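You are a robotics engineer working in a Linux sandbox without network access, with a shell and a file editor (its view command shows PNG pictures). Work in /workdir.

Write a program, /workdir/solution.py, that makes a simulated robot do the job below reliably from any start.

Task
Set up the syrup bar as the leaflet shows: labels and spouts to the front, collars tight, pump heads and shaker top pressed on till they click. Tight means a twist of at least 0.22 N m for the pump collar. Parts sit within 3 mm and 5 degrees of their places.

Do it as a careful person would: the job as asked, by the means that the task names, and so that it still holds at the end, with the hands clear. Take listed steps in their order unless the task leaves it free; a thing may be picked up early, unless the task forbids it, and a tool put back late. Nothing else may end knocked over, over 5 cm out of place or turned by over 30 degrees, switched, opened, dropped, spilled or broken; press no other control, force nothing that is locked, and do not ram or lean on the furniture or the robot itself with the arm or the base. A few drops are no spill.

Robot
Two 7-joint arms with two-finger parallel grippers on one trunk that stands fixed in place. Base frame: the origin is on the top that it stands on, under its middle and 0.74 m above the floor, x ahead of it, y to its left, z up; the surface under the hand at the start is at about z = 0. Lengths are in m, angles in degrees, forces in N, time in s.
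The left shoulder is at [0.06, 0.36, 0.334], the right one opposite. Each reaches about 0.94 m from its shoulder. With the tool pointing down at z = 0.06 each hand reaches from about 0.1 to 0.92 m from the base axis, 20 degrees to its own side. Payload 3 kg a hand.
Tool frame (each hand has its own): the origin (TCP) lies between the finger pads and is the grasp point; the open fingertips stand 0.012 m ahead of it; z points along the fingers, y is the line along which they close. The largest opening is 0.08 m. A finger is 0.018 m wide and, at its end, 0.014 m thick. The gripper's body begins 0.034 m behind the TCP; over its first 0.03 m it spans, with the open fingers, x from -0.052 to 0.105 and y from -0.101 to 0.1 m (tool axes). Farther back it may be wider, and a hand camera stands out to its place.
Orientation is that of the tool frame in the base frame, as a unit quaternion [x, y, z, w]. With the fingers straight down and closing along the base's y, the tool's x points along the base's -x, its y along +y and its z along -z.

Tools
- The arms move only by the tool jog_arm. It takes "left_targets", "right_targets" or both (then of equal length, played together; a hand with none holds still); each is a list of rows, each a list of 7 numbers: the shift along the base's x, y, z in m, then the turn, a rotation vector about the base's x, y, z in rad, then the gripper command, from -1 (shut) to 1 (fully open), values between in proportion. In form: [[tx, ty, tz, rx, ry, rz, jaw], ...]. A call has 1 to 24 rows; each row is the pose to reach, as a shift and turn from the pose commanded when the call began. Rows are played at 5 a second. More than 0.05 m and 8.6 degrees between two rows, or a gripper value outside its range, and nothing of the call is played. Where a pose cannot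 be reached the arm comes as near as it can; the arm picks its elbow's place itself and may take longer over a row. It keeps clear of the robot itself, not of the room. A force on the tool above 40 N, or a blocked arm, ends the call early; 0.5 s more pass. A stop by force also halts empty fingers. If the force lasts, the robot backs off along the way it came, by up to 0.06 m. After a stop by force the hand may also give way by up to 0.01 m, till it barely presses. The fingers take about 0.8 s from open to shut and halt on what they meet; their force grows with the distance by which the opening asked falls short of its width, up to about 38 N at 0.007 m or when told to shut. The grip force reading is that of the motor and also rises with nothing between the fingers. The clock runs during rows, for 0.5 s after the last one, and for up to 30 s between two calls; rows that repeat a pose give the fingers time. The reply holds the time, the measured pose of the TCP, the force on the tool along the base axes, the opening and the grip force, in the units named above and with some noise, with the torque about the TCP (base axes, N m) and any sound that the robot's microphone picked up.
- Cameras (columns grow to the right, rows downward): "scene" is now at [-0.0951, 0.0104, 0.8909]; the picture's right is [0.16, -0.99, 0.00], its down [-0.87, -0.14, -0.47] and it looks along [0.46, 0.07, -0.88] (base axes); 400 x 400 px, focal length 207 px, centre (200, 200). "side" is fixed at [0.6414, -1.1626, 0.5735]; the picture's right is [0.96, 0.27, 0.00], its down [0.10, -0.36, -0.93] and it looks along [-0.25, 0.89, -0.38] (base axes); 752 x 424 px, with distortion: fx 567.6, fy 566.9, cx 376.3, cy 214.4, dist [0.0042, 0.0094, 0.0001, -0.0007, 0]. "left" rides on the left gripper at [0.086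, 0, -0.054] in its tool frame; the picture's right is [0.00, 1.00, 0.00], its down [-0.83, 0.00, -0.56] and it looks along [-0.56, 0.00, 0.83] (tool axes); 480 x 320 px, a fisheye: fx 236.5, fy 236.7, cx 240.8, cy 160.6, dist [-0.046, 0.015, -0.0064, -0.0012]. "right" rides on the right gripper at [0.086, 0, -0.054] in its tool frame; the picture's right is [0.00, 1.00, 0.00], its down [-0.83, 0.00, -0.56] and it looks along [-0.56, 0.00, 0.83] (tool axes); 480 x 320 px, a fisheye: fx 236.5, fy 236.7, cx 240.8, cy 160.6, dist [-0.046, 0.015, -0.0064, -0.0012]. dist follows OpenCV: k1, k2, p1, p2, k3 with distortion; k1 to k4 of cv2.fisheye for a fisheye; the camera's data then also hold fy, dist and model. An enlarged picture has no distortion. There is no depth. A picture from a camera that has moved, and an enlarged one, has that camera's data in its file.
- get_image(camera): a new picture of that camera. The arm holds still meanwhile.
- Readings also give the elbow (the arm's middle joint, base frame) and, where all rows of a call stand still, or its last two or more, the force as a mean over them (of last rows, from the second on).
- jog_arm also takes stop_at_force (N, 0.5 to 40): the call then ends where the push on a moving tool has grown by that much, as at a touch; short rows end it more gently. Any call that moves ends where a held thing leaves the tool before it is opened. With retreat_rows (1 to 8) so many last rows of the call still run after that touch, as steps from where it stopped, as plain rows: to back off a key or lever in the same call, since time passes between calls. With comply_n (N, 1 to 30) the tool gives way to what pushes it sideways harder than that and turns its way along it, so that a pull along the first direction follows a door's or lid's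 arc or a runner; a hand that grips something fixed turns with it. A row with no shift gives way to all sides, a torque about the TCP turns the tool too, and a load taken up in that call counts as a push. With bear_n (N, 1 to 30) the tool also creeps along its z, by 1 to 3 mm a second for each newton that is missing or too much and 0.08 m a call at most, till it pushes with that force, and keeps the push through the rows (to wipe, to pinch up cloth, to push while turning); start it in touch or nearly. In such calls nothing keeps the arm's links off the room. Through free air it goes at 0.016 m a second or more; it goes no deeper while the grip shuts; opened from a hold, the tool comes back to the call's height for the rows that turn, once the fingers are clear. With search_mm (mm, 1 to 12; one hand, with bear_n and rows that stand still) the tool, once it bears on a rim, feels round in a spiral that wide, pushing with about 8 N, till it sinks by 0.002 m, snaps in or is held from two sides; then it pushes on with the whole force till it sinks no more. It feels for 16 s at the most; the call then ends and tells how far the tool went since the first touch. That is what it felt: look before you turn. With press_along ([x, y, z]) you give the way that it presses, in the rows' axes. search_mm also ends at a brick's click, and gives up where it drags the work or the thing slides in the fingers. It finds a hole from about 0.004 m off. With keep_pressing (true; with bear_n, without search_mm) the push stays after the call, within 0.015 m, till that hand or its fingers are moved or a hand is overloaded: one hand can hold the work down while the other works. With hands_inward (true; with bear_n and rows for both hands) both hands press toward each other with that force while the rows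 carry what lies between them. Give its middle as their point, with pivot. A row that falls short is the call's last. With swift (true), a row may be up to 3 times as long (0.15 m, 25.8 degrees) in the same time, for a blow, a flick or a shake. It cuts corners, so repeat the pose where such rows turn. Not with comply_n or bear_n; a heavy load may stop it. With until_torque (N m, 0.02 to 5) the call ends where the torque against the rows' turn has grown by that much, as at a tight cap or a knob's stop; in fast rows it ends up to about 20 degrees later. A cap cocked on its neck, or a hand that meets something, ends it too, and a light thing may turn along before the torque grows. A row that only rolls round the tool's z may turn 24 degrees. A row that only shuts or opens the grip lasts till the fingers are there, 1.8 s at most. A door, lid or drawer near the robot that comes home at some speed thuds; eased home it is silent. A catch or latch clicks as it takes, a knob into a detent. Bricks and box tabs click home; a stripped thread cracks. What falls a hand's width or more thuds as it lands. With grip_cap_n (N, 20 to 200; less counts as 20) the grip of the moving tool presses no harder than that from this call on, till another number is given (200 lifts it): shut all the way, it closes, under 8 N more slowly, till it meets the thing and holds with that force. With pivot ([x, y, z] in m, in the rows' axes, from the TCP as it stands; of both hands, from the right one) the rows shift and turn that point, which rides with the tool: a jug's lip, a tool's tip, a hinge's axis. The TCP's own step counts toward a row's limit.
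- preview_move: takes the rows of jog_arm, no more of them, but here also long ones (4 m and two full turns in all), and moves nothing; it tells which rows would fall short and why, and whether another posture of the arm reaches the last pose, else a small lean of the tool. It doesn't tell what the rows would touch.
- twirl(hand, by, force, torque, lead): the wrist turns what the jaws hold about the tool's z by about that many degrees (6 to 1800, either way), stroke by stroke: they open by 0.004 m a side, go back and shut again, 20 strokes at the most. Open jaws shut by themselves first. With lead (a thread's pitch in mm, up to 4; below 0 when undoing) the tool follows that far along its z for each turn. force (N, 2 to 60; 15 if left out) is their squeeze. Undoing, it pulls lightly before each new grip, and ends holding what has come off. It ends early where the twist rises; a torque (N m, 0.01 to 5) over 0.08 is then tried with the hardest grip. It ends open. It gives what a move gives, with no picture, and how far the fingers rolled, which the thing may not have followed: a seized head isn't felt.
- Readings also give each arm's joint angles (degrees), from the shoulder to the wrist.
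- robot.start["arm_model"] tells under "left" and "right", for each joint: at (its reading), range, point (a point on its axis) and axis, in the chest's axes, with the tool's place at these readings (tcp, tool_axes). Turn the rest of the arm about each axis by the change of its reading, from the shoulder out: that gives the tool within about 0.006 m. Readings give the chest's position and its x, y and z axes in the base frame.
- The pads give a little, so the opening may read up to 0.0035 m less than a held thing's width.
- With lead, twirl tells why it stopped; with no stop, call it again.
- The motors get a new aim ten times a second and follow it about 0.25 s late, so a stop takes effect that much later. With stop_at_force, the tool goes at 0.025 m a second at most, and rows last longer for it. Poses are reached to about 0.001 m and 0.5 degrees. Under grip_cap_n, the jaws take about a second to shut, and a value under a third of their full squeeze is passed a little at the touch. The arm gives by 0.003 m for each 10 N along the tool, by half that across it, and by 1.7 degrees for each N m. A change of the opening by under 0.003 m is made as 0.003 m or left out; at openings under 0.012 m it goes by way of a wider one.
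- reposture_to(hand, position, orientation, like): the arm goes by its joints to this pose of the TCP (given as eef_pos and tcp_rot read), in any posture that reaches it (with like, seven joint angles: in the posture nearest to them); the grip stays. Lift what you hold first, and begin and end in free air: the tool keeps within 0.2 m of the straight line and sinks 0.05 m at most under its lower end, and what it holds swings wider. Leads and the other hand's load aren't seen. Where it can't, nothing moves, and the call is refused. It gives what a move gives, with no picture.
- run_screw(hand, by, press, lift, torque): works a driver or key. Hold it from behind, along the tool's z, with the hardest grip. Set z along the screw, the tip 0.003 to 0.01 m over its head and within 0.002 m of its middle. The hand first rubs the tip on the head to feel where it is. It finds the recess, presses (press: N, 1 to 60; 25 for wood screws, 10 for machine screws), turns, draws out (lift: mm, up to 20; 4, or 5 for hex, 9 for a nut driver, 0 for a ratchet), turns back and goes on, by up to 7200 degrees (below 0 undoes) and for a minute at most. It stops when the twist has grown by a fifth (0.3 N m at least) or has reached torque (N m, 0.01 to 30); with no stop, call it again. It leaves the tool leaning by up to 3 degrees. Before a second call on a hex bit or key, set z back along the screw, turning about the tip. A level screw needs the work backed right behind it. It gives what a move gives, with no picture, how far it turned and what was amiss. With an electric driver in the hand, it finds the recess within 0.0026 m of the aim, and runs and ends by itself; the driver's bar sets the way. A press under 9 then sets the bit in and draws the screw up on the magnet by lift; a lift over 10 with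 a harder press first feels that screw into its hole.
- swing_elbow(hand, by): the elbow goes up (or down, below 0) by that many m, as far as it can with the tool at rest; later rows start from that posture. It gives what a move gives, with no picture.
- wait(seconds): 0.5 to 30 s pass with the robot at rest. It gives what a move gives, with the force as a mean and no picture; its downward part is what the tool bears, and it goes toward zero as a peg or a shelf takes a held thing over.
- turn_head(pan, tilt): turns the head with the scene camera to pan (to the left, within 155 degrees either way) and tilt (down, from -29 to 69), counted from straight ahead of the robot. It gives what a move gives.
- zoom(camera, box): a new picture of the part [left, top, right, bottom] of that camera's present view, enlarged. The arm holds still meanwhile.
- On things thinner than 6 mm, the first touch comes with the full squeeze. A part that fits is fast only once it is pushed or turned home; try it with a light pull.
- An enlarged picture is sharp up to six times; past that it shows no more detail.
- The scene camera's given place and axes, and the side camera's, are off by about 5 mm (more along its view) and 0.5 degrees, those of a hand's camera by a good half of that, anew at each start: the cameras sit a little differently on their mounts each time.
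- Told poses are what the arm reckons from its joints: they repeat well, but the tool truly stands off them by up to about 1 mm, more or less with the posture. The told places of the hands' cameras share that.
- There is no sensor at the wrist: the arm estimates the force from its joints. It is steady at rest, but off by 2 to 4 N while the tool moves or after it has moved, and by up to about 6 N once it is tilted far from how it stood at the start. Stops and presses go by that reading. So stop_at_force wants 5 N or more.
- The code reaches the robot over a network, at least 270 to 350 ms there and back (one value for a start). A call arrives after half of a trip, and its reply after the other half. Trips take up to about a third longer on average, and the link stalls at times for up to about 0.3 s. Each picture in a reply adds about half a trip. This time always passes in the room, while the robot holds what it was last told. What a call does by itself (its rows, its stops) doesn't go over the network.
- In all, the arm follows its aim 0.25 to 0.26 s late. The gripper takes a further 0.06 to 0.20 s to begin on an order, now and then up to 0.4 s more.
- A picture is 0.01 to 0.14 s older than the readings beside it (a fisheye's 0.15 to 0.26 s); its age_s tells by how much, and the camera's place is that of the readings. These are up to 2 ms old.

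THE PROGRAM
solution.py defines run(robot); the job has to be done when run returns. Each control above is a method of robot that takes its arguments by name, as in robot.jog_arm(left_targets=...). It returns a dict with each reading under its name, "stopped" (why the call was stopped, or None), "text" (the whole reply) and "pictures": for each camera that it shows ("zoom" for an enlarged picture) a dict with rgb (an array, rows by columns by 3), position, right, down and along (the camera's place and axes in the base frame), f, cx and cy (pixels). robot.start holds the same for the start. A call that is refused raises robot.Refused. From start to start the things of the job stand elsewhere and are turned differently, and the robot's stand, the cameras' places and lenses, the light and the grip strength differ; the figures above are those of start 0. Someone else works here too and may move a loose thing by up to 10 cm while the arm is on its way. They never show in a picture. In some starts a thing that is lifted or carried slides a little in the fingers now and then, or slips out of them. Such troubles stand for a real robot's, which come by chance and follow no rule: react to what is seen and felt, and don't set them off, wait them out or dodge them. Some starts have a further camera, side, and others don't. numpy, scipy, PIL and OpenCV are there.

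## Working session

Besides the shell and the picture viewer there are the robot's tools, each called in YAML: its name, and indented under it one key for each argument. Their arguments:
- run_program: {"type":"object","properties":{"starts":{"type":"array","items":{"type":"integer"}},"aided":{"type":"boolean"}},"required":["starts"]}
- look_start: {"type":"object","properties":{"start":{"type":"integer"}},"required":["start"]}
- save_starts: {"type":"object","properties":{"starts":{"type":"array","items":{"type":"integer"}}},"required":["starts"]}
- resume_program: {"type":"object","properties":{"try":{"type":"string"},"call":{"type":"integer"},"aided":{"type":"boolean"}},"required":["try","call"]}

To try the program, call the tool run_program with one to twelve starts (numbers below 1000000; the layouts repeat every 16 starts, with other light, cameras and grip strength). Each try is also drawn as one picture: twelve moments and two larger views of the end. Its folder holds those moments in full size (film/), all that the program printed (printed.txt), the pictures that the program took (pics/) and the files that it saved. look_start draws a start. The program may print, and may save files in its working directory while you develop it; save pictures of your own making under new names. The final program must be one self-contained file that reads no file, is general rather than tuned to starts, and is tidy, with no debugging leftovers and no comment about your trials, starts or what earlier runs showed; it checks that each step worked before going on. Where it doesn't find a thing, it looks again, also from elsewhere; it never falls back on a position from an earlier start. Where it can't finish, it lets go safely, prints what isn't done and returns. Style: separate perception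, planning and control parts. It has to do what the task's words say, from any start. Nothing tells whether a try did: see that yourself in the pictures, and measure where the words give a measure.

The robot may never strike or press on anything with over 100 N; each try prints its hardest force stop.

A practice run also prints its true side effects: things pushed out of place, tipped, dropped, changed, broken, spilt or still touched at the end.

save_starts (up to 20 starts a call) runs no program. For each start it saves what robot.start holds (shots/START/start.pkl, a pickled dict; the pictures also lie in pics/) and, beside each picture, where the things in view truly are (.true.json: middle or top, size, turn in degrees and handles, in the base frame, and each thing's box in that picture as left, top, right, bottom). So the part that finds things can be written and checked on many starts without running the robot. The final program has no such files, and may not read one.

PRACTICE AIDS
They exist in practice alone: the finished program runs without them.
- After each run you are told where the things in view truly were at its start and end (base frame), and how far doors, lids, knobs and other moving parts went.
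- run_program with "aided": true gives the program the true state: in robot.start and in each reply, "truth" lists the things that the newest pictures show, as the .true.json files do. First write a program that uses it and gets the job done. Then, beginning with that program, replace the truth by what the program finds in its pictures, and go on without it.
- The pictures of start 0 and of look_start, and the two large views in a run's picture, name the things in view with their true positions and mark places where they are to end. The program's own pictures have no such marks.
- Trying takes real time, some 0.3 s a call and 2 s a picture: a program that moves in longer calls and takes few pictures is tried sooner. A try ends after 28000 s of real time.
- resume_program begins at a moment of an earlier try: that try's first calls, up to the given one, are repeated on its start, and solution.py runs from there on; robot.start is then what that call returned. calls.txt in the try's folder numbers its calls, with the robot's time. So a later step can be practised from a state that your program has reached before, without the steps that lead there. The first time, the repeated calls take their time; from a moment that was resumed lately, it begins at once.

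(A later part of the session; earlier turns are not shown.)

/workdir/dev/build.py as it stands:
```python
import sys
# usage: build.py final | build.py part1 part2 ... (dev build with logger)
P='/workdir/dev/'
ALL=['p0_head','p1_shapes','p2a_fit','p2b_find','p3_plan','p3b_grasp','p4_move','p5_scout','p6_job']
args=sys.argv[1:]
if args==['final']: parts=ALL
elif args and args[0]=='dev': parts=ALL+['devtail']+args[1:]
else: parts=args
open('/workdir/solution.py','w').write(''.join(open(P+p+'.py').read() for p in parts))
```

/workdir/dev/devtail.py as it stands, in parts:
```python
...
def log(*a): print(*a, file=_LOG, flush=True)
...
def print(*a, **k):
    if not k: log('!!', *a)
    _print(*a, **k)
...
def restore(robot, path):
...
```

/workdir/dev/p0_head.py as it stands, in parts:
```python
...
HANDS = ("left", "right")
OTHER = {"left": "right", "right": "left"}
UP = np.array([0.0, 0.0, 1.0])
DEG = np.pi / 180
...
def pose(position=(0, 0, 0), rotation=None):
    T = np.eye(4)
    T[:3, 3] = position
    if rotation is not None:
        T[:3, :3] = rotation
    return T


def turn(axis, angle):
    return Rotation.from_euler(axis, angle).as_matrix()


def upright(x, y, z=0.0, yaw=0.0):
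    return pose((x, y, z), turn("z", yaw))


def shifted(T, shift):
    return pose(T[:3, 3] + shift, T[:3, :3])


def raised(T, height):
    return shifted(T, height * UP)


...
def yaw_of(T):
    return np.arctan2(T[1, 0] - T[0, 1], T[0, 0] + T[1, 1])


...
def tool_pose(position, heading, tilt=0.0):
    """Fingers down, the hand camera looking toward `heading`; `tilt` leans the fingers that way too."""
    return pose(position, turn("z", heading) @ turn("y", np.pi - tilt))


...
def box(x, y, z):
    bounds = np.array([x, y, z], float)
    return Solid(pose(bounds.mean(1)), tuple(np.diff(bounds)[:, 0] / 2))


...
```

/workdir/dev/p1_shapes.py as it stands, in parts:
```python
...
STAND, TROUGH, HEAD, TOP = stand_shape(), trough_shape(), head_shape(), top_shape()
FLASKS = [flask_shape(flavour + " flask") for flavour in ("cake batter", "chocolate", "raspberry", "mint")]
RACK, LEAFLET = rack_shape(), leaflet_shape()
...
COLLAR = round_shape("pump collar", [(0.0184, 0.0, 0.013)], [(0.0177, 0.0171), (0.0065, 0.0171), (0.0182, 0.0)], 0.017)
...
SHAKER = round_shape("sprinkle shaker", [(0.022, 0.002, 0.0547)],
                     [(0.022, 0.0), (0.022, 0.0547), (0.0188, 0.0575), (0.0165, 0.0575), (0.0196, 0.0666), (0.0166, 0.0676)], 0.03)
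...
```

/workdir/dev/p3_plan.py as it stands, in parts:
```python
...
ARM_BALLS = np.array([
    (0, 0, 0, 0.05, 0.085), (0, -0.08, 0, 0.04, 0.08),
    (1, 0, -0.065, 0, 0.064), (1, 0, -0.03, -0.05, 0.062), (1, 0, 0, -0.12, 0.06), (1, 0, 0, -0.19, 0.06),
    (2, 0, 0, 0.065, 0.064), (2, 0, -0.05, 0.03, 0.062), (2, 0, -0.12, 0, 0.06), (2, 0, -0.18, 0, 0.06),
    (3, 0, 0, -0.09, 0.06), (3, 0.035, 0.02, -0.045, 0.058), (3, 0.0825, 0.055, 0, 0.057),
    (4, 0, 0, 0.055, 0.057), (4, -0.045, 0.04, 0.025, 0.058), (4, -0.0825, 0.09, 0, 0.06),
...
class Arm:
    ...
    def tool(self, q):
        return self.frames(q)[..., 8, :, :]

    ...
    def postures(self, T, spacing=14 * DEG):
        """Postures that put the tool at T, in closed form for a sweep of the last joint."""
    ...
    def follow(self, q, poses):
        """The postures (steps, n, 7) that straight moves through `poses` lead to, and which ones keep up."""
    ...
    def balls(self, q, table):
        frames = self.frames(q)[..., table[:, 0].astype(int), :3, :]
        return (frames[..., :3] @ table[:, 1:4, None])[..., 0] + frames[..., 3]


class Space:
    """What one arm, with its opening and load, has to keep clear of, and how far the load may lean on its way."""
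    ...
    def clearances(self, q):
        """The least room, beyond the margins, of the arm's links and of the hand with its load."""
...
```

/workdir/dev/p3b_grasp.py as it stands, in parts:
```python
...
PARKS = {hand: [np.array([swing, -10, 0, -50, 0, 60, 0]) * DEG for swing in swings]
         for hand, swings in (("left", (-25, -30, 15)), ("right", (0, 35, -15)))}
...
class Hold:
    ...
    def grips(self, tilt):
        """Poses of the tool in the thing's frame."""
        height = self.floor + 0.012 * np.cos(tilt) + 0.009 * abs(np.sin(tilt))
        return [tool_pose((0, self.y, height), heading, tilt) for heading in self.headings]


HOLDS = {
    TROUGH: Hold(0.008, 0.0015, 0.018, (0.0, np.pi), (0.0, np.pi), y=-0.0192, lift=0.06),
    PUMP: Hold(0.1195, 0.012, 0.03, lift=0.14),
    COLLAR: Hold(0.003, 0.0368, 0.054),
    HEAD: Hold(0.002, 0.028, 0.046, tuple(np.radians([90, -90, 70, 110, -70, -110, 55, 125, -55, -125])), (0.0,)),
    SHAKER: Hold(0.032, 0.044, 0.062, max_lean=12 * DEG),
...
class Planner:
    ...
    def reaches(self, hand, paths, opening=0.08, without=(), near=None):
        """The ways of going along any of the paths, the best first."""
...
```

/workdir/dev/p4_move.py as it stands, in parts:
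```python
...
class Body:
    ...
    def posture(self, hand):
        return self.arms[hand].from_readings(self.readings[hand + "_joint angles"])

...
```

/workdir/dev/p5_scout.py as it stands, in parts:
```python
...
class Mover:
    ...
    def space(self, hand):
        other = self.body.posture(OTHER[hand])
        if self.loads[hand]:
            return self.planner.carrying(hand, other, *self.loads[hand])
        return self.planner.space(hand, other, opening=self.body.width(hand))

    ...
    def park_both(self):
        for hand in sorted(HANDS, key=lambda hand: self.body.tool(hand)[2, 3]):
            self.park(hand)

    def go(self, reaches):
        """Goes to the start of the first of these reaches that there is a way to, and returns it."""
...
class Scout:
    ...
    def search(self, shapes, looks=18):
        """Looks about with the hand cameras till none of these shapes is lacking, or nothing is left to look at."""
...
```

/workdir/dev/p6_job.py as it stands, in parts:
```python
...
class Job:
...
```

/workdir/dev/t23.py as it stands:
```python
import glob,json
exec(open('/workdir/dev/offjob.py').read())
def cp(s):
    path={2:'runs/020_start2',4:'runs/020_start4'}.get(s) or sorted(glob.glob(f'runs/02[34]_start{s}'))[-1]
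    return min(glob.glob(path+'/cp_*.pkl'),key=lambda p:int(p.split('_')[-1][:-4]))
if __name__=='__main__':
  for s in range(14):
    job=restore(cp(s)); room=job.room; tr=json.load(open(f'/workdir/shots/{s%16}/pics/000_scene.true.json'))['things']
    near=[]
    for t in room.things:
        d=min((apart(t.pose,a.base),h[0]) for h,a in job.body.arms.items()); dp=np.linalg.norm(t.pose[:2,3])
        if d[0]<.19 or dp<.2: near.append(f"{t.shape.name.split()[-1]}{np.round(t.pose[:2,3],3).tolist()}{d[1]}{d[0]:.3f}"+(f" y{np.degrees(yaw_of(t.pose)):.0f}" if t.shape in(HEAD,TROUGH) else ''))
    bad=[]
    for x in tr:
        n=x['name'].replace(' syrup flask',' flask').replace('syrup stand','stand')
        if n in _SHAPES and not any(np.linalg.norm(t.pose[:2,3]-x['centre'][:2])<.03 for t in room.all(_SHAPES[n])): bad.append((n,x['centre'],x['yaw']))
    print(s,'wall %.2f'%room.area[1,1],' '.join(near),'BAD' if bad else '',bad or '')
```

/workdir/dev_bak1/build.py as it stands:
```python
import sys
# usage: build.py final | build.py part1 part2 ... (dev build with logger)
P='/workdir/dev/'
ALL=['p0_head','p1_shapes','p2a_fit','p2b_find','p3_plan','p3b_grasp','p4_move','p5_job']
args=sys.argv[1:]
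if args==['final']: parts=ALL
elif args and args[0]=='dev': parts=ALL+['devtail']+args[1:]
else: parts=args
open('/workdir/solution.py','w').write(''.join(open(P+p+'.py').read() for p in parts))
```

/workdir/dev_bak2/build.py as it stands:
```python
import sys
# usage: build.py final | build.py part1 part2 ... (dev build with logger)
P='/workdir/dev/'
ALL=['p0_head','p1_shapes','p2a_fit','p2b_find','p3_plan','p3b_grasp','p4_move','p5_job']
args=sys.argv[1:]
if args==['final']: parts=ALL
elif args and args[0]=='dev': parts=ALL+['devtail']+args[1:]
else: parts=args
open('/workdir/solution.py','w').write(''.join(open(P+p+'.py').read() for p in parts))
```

```bash
cd /workdir; export OMP_NUM_THREADS=1 OPENBLAS_NUM_THREADS=1; cat > dev/t24.py <<'E'
exec(open('/workdir/dev/t23.py').read().split("if __name__")[0])
# best clearance of the hand alone (wrist links 6,7,8) against the robot's bases and the room, by tilt
cases=[(0,COLLAR,(0.177,-0.299)),(1,COLLAR,(.19,-.338)),(10,COLLAR,(.12,-.248)),(13,COLLAR,(.163,-.43)),(2,HEAD,(.162,.405)),(7,TROUGH,(.179,.228)),(9,FLASKS[0],(.188,.35))]
for s,sh,xy in cases:
    job=restore(cp(s)); room=job.room; pl=job.planner
    thing=min(room.things,key=lambda t:np.linalg.norm(t.pose[:2,3]-xy)); sh=thing.shape; hold=HOLDS[sh]
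    if sh in (COLLAR,HEAD): room.things=[t for t in room.things if t is thing or t.shape in (STAND,RACK,LEAFLET,HEAD,SHAKER,TOP)]
    print(s,sh.name,xy)
    for hand in HANDS:
      out=[]
      for tilt in np.radians([0,15,30,-15,-30,-45,-52]):
        best=(-1,)
        for pk,park in enumerate(PARKS[OTHER[hand]]):
          sp=pl.space(hand,park,[],opening=hold.opening)
          for grip in hold.grips(tilt):
            for spin in (np.radians(np.arange(0,360,15)) if hold.round else hold.spins):
                T=thing.pose@upright(0,0,0,spin)@grip; q=sp.arm.postures(T,25*DEG)
                if len(q):
                    l,h=sp.clearances(q); c=np.minimum(l,h); i=c.argmax()
                    if c[i]>best[0]: best=(c[i],l[i],h[i],np.degrees(yaw_of(T@pose(rotation=turn('y',tilt-np.pi)))),pk)
        out.append(f"{np.degrees(tilt):.0f}: "+(f"{best[1]*1000:.0f}/{best[2]*1000:.0f} h{best[3]:.0f} p{best[4]}" if len(best)>1 else '-'))
      print('  ',hand,' | '.join(out),flush=True)
E
timeout 570 python3 dev/t24.py
```

```text
0 pump collar (0.177, -0.299)
   left 0: -4/-30 h-150 p0 | 15: 46/-12 h-150 p0 | 30: 48/-1 h-165 p0 | -15: 34/-28 h75 p0 | -30: 47/-14 h-15 p0 | -45: 22/-0 h0 p0 | -52: 8/5 h15 p0
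   right 0: -4/-30 h-150 p0 | 15: 6/-12 h-150 p0 | 30: 46/-1 h-165 p0 | -15: 34/-28 h75 p0 | -30: 62/-14 h-15 p0 | -45: 38/-0 h0 p0 | -52: 10/5 h15 p0
1 pump collar (0.19, -0.338)
   left 0: -4/-30 h-165 p0 | 15: 46/-13 h-165 p0 | 30: 52/-1 h-180 p0 | -15: 32/-33 h60 p0 | -30: 81/-16 h-30 p0 | -45: 39/-1 h-15 p0 | -52: 39/5 h0 p0
   right 0: -4/-30 h-165 p0 | 15: 5/-13 h-165 p0 | 30: 78/-1 h-180 p0 | -15: 32/-33 h60 p0 | -30: 80/-16 h-30 p0 | -45: 66/-1 h-15 p0 | -52: 23/5 h0 p0
10 pump collar (0.12, -0.248)
   left 0: -21/-34 h-120 p0 | 15: 30/-17 h-120 p0 | 30: 16/-1 h-120 p0 | -15: 30/-31 h15 p0 | -30: -3/-17 h105 p0 | -45: 21/-4 h90 p0 | -52: 5/5 h60 p0
   right 0: - | 15: 14/-17 h-120 p0 | 30: 85/-1 h-120 p0 | -15: 30/-31 h15 p0 | -30: -10/-17 h105 p0 | -45: 15/-4 h90 p0 | -52: 7/5 h60 p0
13 pump collar (0.163, -0.43)
   left 0: -28/-37 h150 p0 | 15: 20/-37 h-165 p0 | 30: 55/-24 h-165 p0 | -15: 20/-37 h15 p0 | -30: 55/-24 h15 p0 | -45: -9/-36 h30 p0 | -52: -4/-32 h30 p0
   right 0: - | 15: 16/-20 h150 p0 | 30: 86/-2 h150 p0 | -15: 26/-37 h15 p0 | -30: 73/-21 h-75 p0 | -45: 30/-7 h-60 p0 | -52: 12/2 h-45 p0
2 pump head (0.162, 0.405)
   left 0: - | 15: -10/-40 h-124 p0 | 30: 49/-24 h-124 p0 | -15: -5/-44 h71 p0 | -30: 21/-31 h71 p0 | -45: 75/-18 h56 p0 | -52: 53/-18 h56 p0
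   right 0: -66/-58 h-109 p0 | 15: -61/-72 h56 p0 | 30: -69/-71 h56 p0 | -15: -61/-67 h-124 p0 | -30: -73/-74 h-54 p0 | -45: -27/-65 h-54 p0 | -52: 1/-61 h-54 p0
7 drip trough (0.179, 0.228)
   left 0: 17/-0 h90 p0 | 15: -1/-7 h-90 p0 | 30: -1/-19 h-90 p0 | -15: 24/-7 h90 p0 | -30: -2/-19 h90 p0 | -45: 19/-26 h-90 p0 | -52: 21/-23 h-90 p0
   right 0: 28/-0 h90 p0 | 15: -0/-7 h-90 p0 | 30: -12/-19 h-90 p0 | -15: -3/-7 h90 p0 | -30: -14/-19 h90 p0 | -45: 15/-26 h-90 p0 | -52: -7/-23 h-90 p0
9 cake batter flask (0.188, 0.35)
   left 0: - | 15: - | 30: - | -15: - | -30: - | -45: 33/3 h21 p0 | -52: 20/7 h-39 p0
   right 0: -7/-10 h171 p0 | 15: 15/7 h171 p0 | 30: 8/7 h171 p0 | -15: -10/-16 h51 p0 | -30: 38/-13 h-69 p0 | -45: 52/5 h-39 p0 | -52: 18/7 h-39 p0
```

```bash
cd /workdir; grep -n "preview" -r dev/*.py | head -5; grep -h "preview" runs/00[1-6]*/log.txt 2>/dev/null | head -3 | cut -c1-700; cat > dev/x1.py <<'E'

def experiment(robot):
    job = Job(robot); body, room = job.body, job.room
    room.area[1, 1], room.unknown_height = 0.78, 0.17
    job.mover.park_both(); out = []
    for hand, target in (('left', 'right'), ('right', 'right')):
        job.mover.park_both(); base = body.arms[target].base[:3, 3] * [1, 1, 0]
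        for angle in (0, 60, -40):
            d = np.array([np.cos(angle * DEG), np.sin(angle * DEG), 0])
            for tilt, off in ((0, 0), (25, 0), (25, 30), (-45, 180), (-45, 210), (0, 90)):
                T = tool_pose(base + (0.25 if hand != target else 0.27) * d + 0.26 * UP, (angle + 180 + off) * DEG, tilt * DEG)
                low = shifted(raised(T, -0.2), -0.04 * d); room.unknown_height = -1
                rs = job.planner.reaches(hand, [[T, low]]); room.unknown_height = 0.17
                try: job.mover.go([r for r in rs if r.park is PARKS[OTHER[hand]][0]])
                except Trouble as e: log('skip', hand, angle, tilt, off); continue
                here = body.tool(hand)
                for z in (0.018, 0.13):
                    radii = np.r_[0.23, np.linspace(0.2, 0.09, 23)]
                    rows = [[*(base + r * d + z * UP - here[:3, 3]), 0, 0, 0, 0.35] for r in radii]
                    r = robot.robot.preview_move(**{hand + '_targets': [list(map(float, x)) for x in rows]})
                    out.append(dict(hand=hand, target=target, angle=angle, tilt=tilt, off=off, z=z, q=body.posture(hand), other=body.posture(OTHER[hand]), here=here, rows=rows, text=r['text'], radii=radii))
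    _pickle.dump(out, open('probe.pkl', 'wb'))
E
python3 dev/build.py dev x1
```

```text
dev/x2.py:18:                r = body.robot.robot.preview_move(right_targets=[[*map(float, s), 1] for s in steps])
33 preview_move {} t None right None None F None T None w None None q None ['every row is in reach']
34 preview_move {} t None right None None F None T None w None None q None ['right hand would fall short: row 1 (row 1: joint 4 at its end (1 is at the shoulder); short by 0.119 m and 0.0 degrees; no clear posture reaches the last pose from here; it does with the tool turned by [0.0, 15.0, 0.0] degrees about the base axes)']
35 preview_move {} t None right None None F None T None w None None q None ['right hand would fall short: row 1 (row 1: joint 4 at its end (1 is at the shoulder); short by 0.158 m and 0.0 degrees; no clear posture reaches the last pose from here)']
```

run_program:
  starts: [2]
  aided: true

```text
start 2: the program ran to its end; ended at 114 s after 78 calls; force stops 0; side effects: none; picture: runs/024_start2/film.png
truly, at the start (base frame, m): syrup stand middle [0.397, 0.147, 0.022], turned -90.0 degrees; drip trough middle [0.231, 0.184, 0.01], turned -83.0 degrees; cake batter syrup flask middle [0.55, 0.5, 0.068], turned 56.0 degrees; pump middle [0.496, -0.153, 0.084], turned -100.0 degrees; chocolate syrup flask middle [0.218, 0.638, 0.068], turned -21.0 degrees; pump middle [0.487, -0.204, 0.084], turned -100.0 degrees; raspberry syrup flask middle [0.457, 0.556, 0.068], turned 134.0 degrees; pump middle [0.479, -0.255, 0.084], turned -100.0 degrees; mint syrup flask middle [0.384, 0.417, 0.068], turned 37.0 degrees; pump middle [0.47, -0.307, 0.084], turned -100.0 degrees; sprinkle shaker middle [0.335, 0.574, 0.034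], turned -115.0 degrees; pump collar middle [0.198, -0.012, 0.009], turned -179.0 degrees; pump head middle [0.364, -0.109, 0.011], turned 97.0 degrees; pump collar middle [0.185, -0.143, 0.009], turned -108.0 degrees; pump head middle [0.366, -0.196, 0.011], turned -7.0 degrees; pump collar middle [0.26, -0.16, 0.009], turned -89.0 degrees
truly, at the end (base frame, m): syrup stand middle [0.397, 0.147, 0.022], turned -90.0 degrees; drip trough middle [0.231, 0.184, 0.01], turned -83.0 degrees; cake batter syrup flask middle [0.55, 0.5, 0.068], turned 56.0 degrees; pump middle [0.496, -0.153, 0.084], turned -100.0 degrees; chocolate syrup flask middle [0.218, 0.638, 0.068], turned -21.0 degrees; pump middle [0.487, -0.204, 0.084], turned -100.0 degrees; raspberry syrup flask middle [0.457, 0.556, 0.068], turned 134.0 degrees; pump middle [0.479, -0.255, 0.084], turned -100.0 degrees; mint syrup flask middle [0.384, 0.417, 0.068], turned 37.0 degrees; pump middle [0.47, -0.307, 0.084], turned -100.0 degrees; sprinkle shaker middle [0.335, 0.574, 0.034], turned -115.0 degrees; pump collar middle [0.198, -0.012, 0.009], turned -179.0 degrees; pump head middle [0.364, -0.109, 0.011], turned 97.0 degrees; pump collar middle [0.185, -0.143, 0.009], turned -108.0 degrees; pump head middle [0.366, -0.196, 0.011], turned -7.0 degrees; pump collar middle [0.26, -0.16, 0.009], turned -89.0 degrees
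```

```bash
cd /workdir; export OMP_NUM_THREADS=1 OPENBLAS_NUM_THREADS=1; grep -c skip runs/024_start2/log.txt; tail -3 runs/024_start2/log.txt | cut -c1-200; cat > dev/t25.py <<'E'
exec(open('/workdir/dev/t23.py').read().split("if __name__")[0])
import re
job=restore(cp(2)); out=pickle.load(open('runs/024_start2/probe.pkl','rb'))
print(out[0]['text'][:600])
for o in out:
    m=re.search(r'short: rows? ([\d, to]+)\(row (\d+): ([^;]*); short by ([\d.]+)',o['text'])
    if not m: print(o['hand'][0],o['angle'],o['tilt'],o['off'],o['z'],o['text'][:60]); continue
    k=int(m.group(2))-1; arm=job.body.arms[o['hand']]
    poses=[o['here']]+[shifted(o['here'],np.array(r[:3])) for r in o['rows'][:k+1]]
    q=arm.follow(o['q'][None],poses)[0][-1,0]
    sp=Space(arm,[box((-1,2),(-2,2),(-2,-1))],job.body.arms[OTHER[o['hand']]],o['other'],0.054)
    C=arm.balls(q,sp.table); ba=job.body.arms[o['target']]; bq=q if o['hand']==o['target'] else o['other']
    B=ba.balls(bq,ARM_BALLS[:10]); G=np.linalg.norm(C[:,None]-B,axis=-1)-sp.radii[:,None]-ARM_BALLS[:10,4]; G[sp.table[:,0]<5]=1
    i,j=np.unravel_index(G.argmin(),G.shape)
    print(o['hand'][0],o['angle'],o['tilt'],o['off'],o['z'],'r %.3f'%o['radii'][k],m.group(3)[:28],m.group(4),'gap %.0f'%(G[i,j]*1000),sp.table[i,:4].tolist(),j)
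E
python3 dev/t25.py
```

```text
14
#34 reposture_to  r  t 113.4 p [0.2671, -0.5341, 0.2606] F [-0.2, 0.3, 0.7] T [-0.1, 0.24, 0.01] w 0.0801 0.1 q [-24.7, -15.0, -4.6, 146.5, -14.4, 92.0, -13.7] dq 3 
skip right -40 0 90
REAL 36 cpu 2
left hand would fall short: row 12, 13, 14, 15, 16, 17, 18, 19, 20, 21, 22, 23, 24 (row 12: the arm would meet the robot's body; short by 0.003 m and 0.0 degrees; no clear posture reaches the last pose from here)
l 0 0 0 0.018 r 0.150 the arm would meet the robot 0.003 gap 14 [8.0, -0.036, 0.0, -0.056] 0
l 0 0 0 0.13 r 0.170 the arm would meet the other 0.005 gap 57 [8.0, -0.036, 0.0, -0.08] 4
l 0 25 30 0.018 r 0.125 the arm would meet the robot 0.008 gap 11 [8.0, -0.036, -0.02, -0.056] 0
l 0 25 30 0.13 r 0.130 the arm would meet the robot 0.003 gap 37 [8.0, -0.036, -0.02, -0.056] 4
l 0 -45 210 0.018 r 0.130 the arm would meet the robot 0.004 gap 24 [8.0, 0.088, 0.0, -0.056] 0
l 0 -45 210 0.13 r 0.130 the arm would meet the robot 0.006 gap 31 [8.0, 0.088, 0.0, -0.056] 4
l 0 0 90 0.018 r 0.200 the arm would meet the robot 0.005 gap 14 [8.0, 0.0, -0.079, -0.057] 0
l 0 0 90 0.13 r 0.170 the arm would meet the other 0.005 gap 7 [8.0, 0.0, -0.079, -0.078] 4
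l 60 0 0 0.018 r 0.150 the arm would meet the robot 0.006 gap 12 [6.0, 0.088, 0.035, 0.0] 6
l 60 0 0 0.13 r 0.170 the arm would meet the other 0.007 gap 7 [6.0, 0.088, -0.015, 0.0] 6
l 60 25 0 0.018 r 0.125 the arm would meet the robot 0.007 gap 19 [8.0, -0.036, 0.0, -0.056] 0
l 60 25 0 0.13 r 0.105 the arm would meet the robot 0.005 gap 21 [8.0, -0.036, 0.0, -0.056] 4
l 60 25 30 0.018 r 0.130 the arm would meet the robot 0.007 gap 16 [8.0, -0.036, -0.02, -0.056] 0
l 60 25 30 0.13 r 0.130 the arm would meet the robot 0.004 gap 34 [6.0, 0.088, -0.015, 0.0] 6
l 60 -45 180 0.018 r 0.130 the arm would meet the robot 0.007 gap 22 [8.0, 0.088, 0.0, -0.056] 0
l 60 -45 180 0.13 r 0.125 the arm would meet the other 0.005 gap 23 [8.0, 0.088, 0.0, -0.056] 4
l 60 -45 210 0.018 r 0.135 the arm would meet the robot 0.004 gap 29 [8.0, 0.088, 0.0, -0.056] 0
l 60 -45 210 0.13 r 0.130 the arm would meet the robot 0.006 gap 31 [8.0, 0.088, 0.0, -0.056] 4
l 60 0 90 0.018 r 0.200 the arm would meet the robot 0.009 gap 13 [8.0, 0.0, -0.079, -0.057] 0
l 60 0 90 0.13 r 0.170 the arm would meet the other 0.007 gap 6 [8.0, 0.0, -0.079, -0.078] 4
r 0 25 0 0.018 r 0.160 joint 4, 7 at its end (1 is  0.007 gap 52 [6.0, 0.0, 0.0, -0.005] 3
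r 0 25 0 0.13 r 0.175 the arm would meet the robot 0.007 gap 49 [5.0, 0.0, 0.0, -0.23] 9
r 0 25 30 0.018 r 0.170 the arm would meet the robot 0.004 gap 42 [5.0, 0.0, 0.075, 0.0] 4
r 0 25 30 0.13 r 0.185 the arm would meet the robot 0.004 gap 48 [5.0, 0.0, 0.03, -0.18] 8
r 0 -45 180 0.018 r 0.130 the arm would meet the robot 0.004 gap 22 [8.0, 0.088, 0.0, -0.056] 0
r 0 -45 180 0.13 r 0.105 the arm would meet the robot 0.006 gap 4 [8.0, 0.088, 0.0, -0.056] 4
r 0 -45 210 0.018 r 0.130 the arm would meet the robot 0.006 gap 25 [8.0, 0.088, 0.0, -0.056] 0
r 0 -45 210 0.13 r 0.135 joint 4 at its end (1 is at  0.004 gap 36 [8.0, 0.088, 0.0, -0.056] 4
r 60 25 0 0.018 r 0.160 joint 4, 7 at its end (1 is  0.007 gap -26 [5.0, 0.0, 0.085, -0.07] 6
r 60 25 0 0.13 r 0.185 the arm would meet the robot 0.005 gap -22 [5.0, 0.0, 0.085, -0.07] 6
r 60 25 30 0.018 r 0.185 joint 4, 7 at its end (1 is  0.006 gap -12 [5.0, 0.0, 0.085, -0.07] 6
r 60 25 30 0.13 r 0.185 the arm would meet the robot 0.008 gap -31 [5.0, 0.0, 0.085, -0.07] 6
r 60 -45 180 0.018 r 0.135 the arm would meet the robot 0.003 gap 26 [8.0, 0.088, 0.0, -0.056] 0
r 60 -45 180 0.13 r 0.105 the arm would meet the robot 0.008 gap 3 [8.0, 0.088, 0.0, -0.056] 4
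r 60 -45 210 0.018 r 0.135 the arm would meet the robot 0.005 gap 29 [8.0, 0.088, 0.0, -0.056] 0
r 60 -45 210 0.13 r 0.135 joint 4 at its end (1 is at  0.004 gap 37 [8.0, 0.088, 0.0, -0.056] 4
r -40 25 0 0.018 r 0.165 joint 4, 7 at its end (1 is  0.004 gap 55 [5.0, 0.0, 0.0, -0.23] 9
r -40 25 0 0.13 r 0.175 the arm would meet the robot 0.007 gap 49 [5.0, 0.0, 0.03, -0.18] 8
r -40 25 30 0.018 r 0.170 the arm would meet the robot 0.004 gap 45 [6.0, 0.0, 0.0, -0.005] 3
r -40 25 30 0.13 r 0.185 the arm would meet the robot 0.004 gap 46 [5.0, 0.0, 0.03, -0.18] 8
r -40 -45 180 0.018 r 0.125 the arm would meet the robot 0.004 gap 17 [8.0, 0.088, 0.0, -0.056] 0
r -40 -45 180 0.13 r 0.100 the arm would meet the robot 0.006 gap -2 [8.0, 0.088, 0.0, -0.056] 4
r -40 -45 210 0.018 r 0.125 the arm would meet the robot 0.006 gap 20 [8.0, 0.0, 0.034, 0.003] 0
r -40 -45 210 0.13 r 0.135 joint 4 at its end (1 is at  0.003 gap 37 [8.0, 0.088, 0.0, -0.056] 4
```

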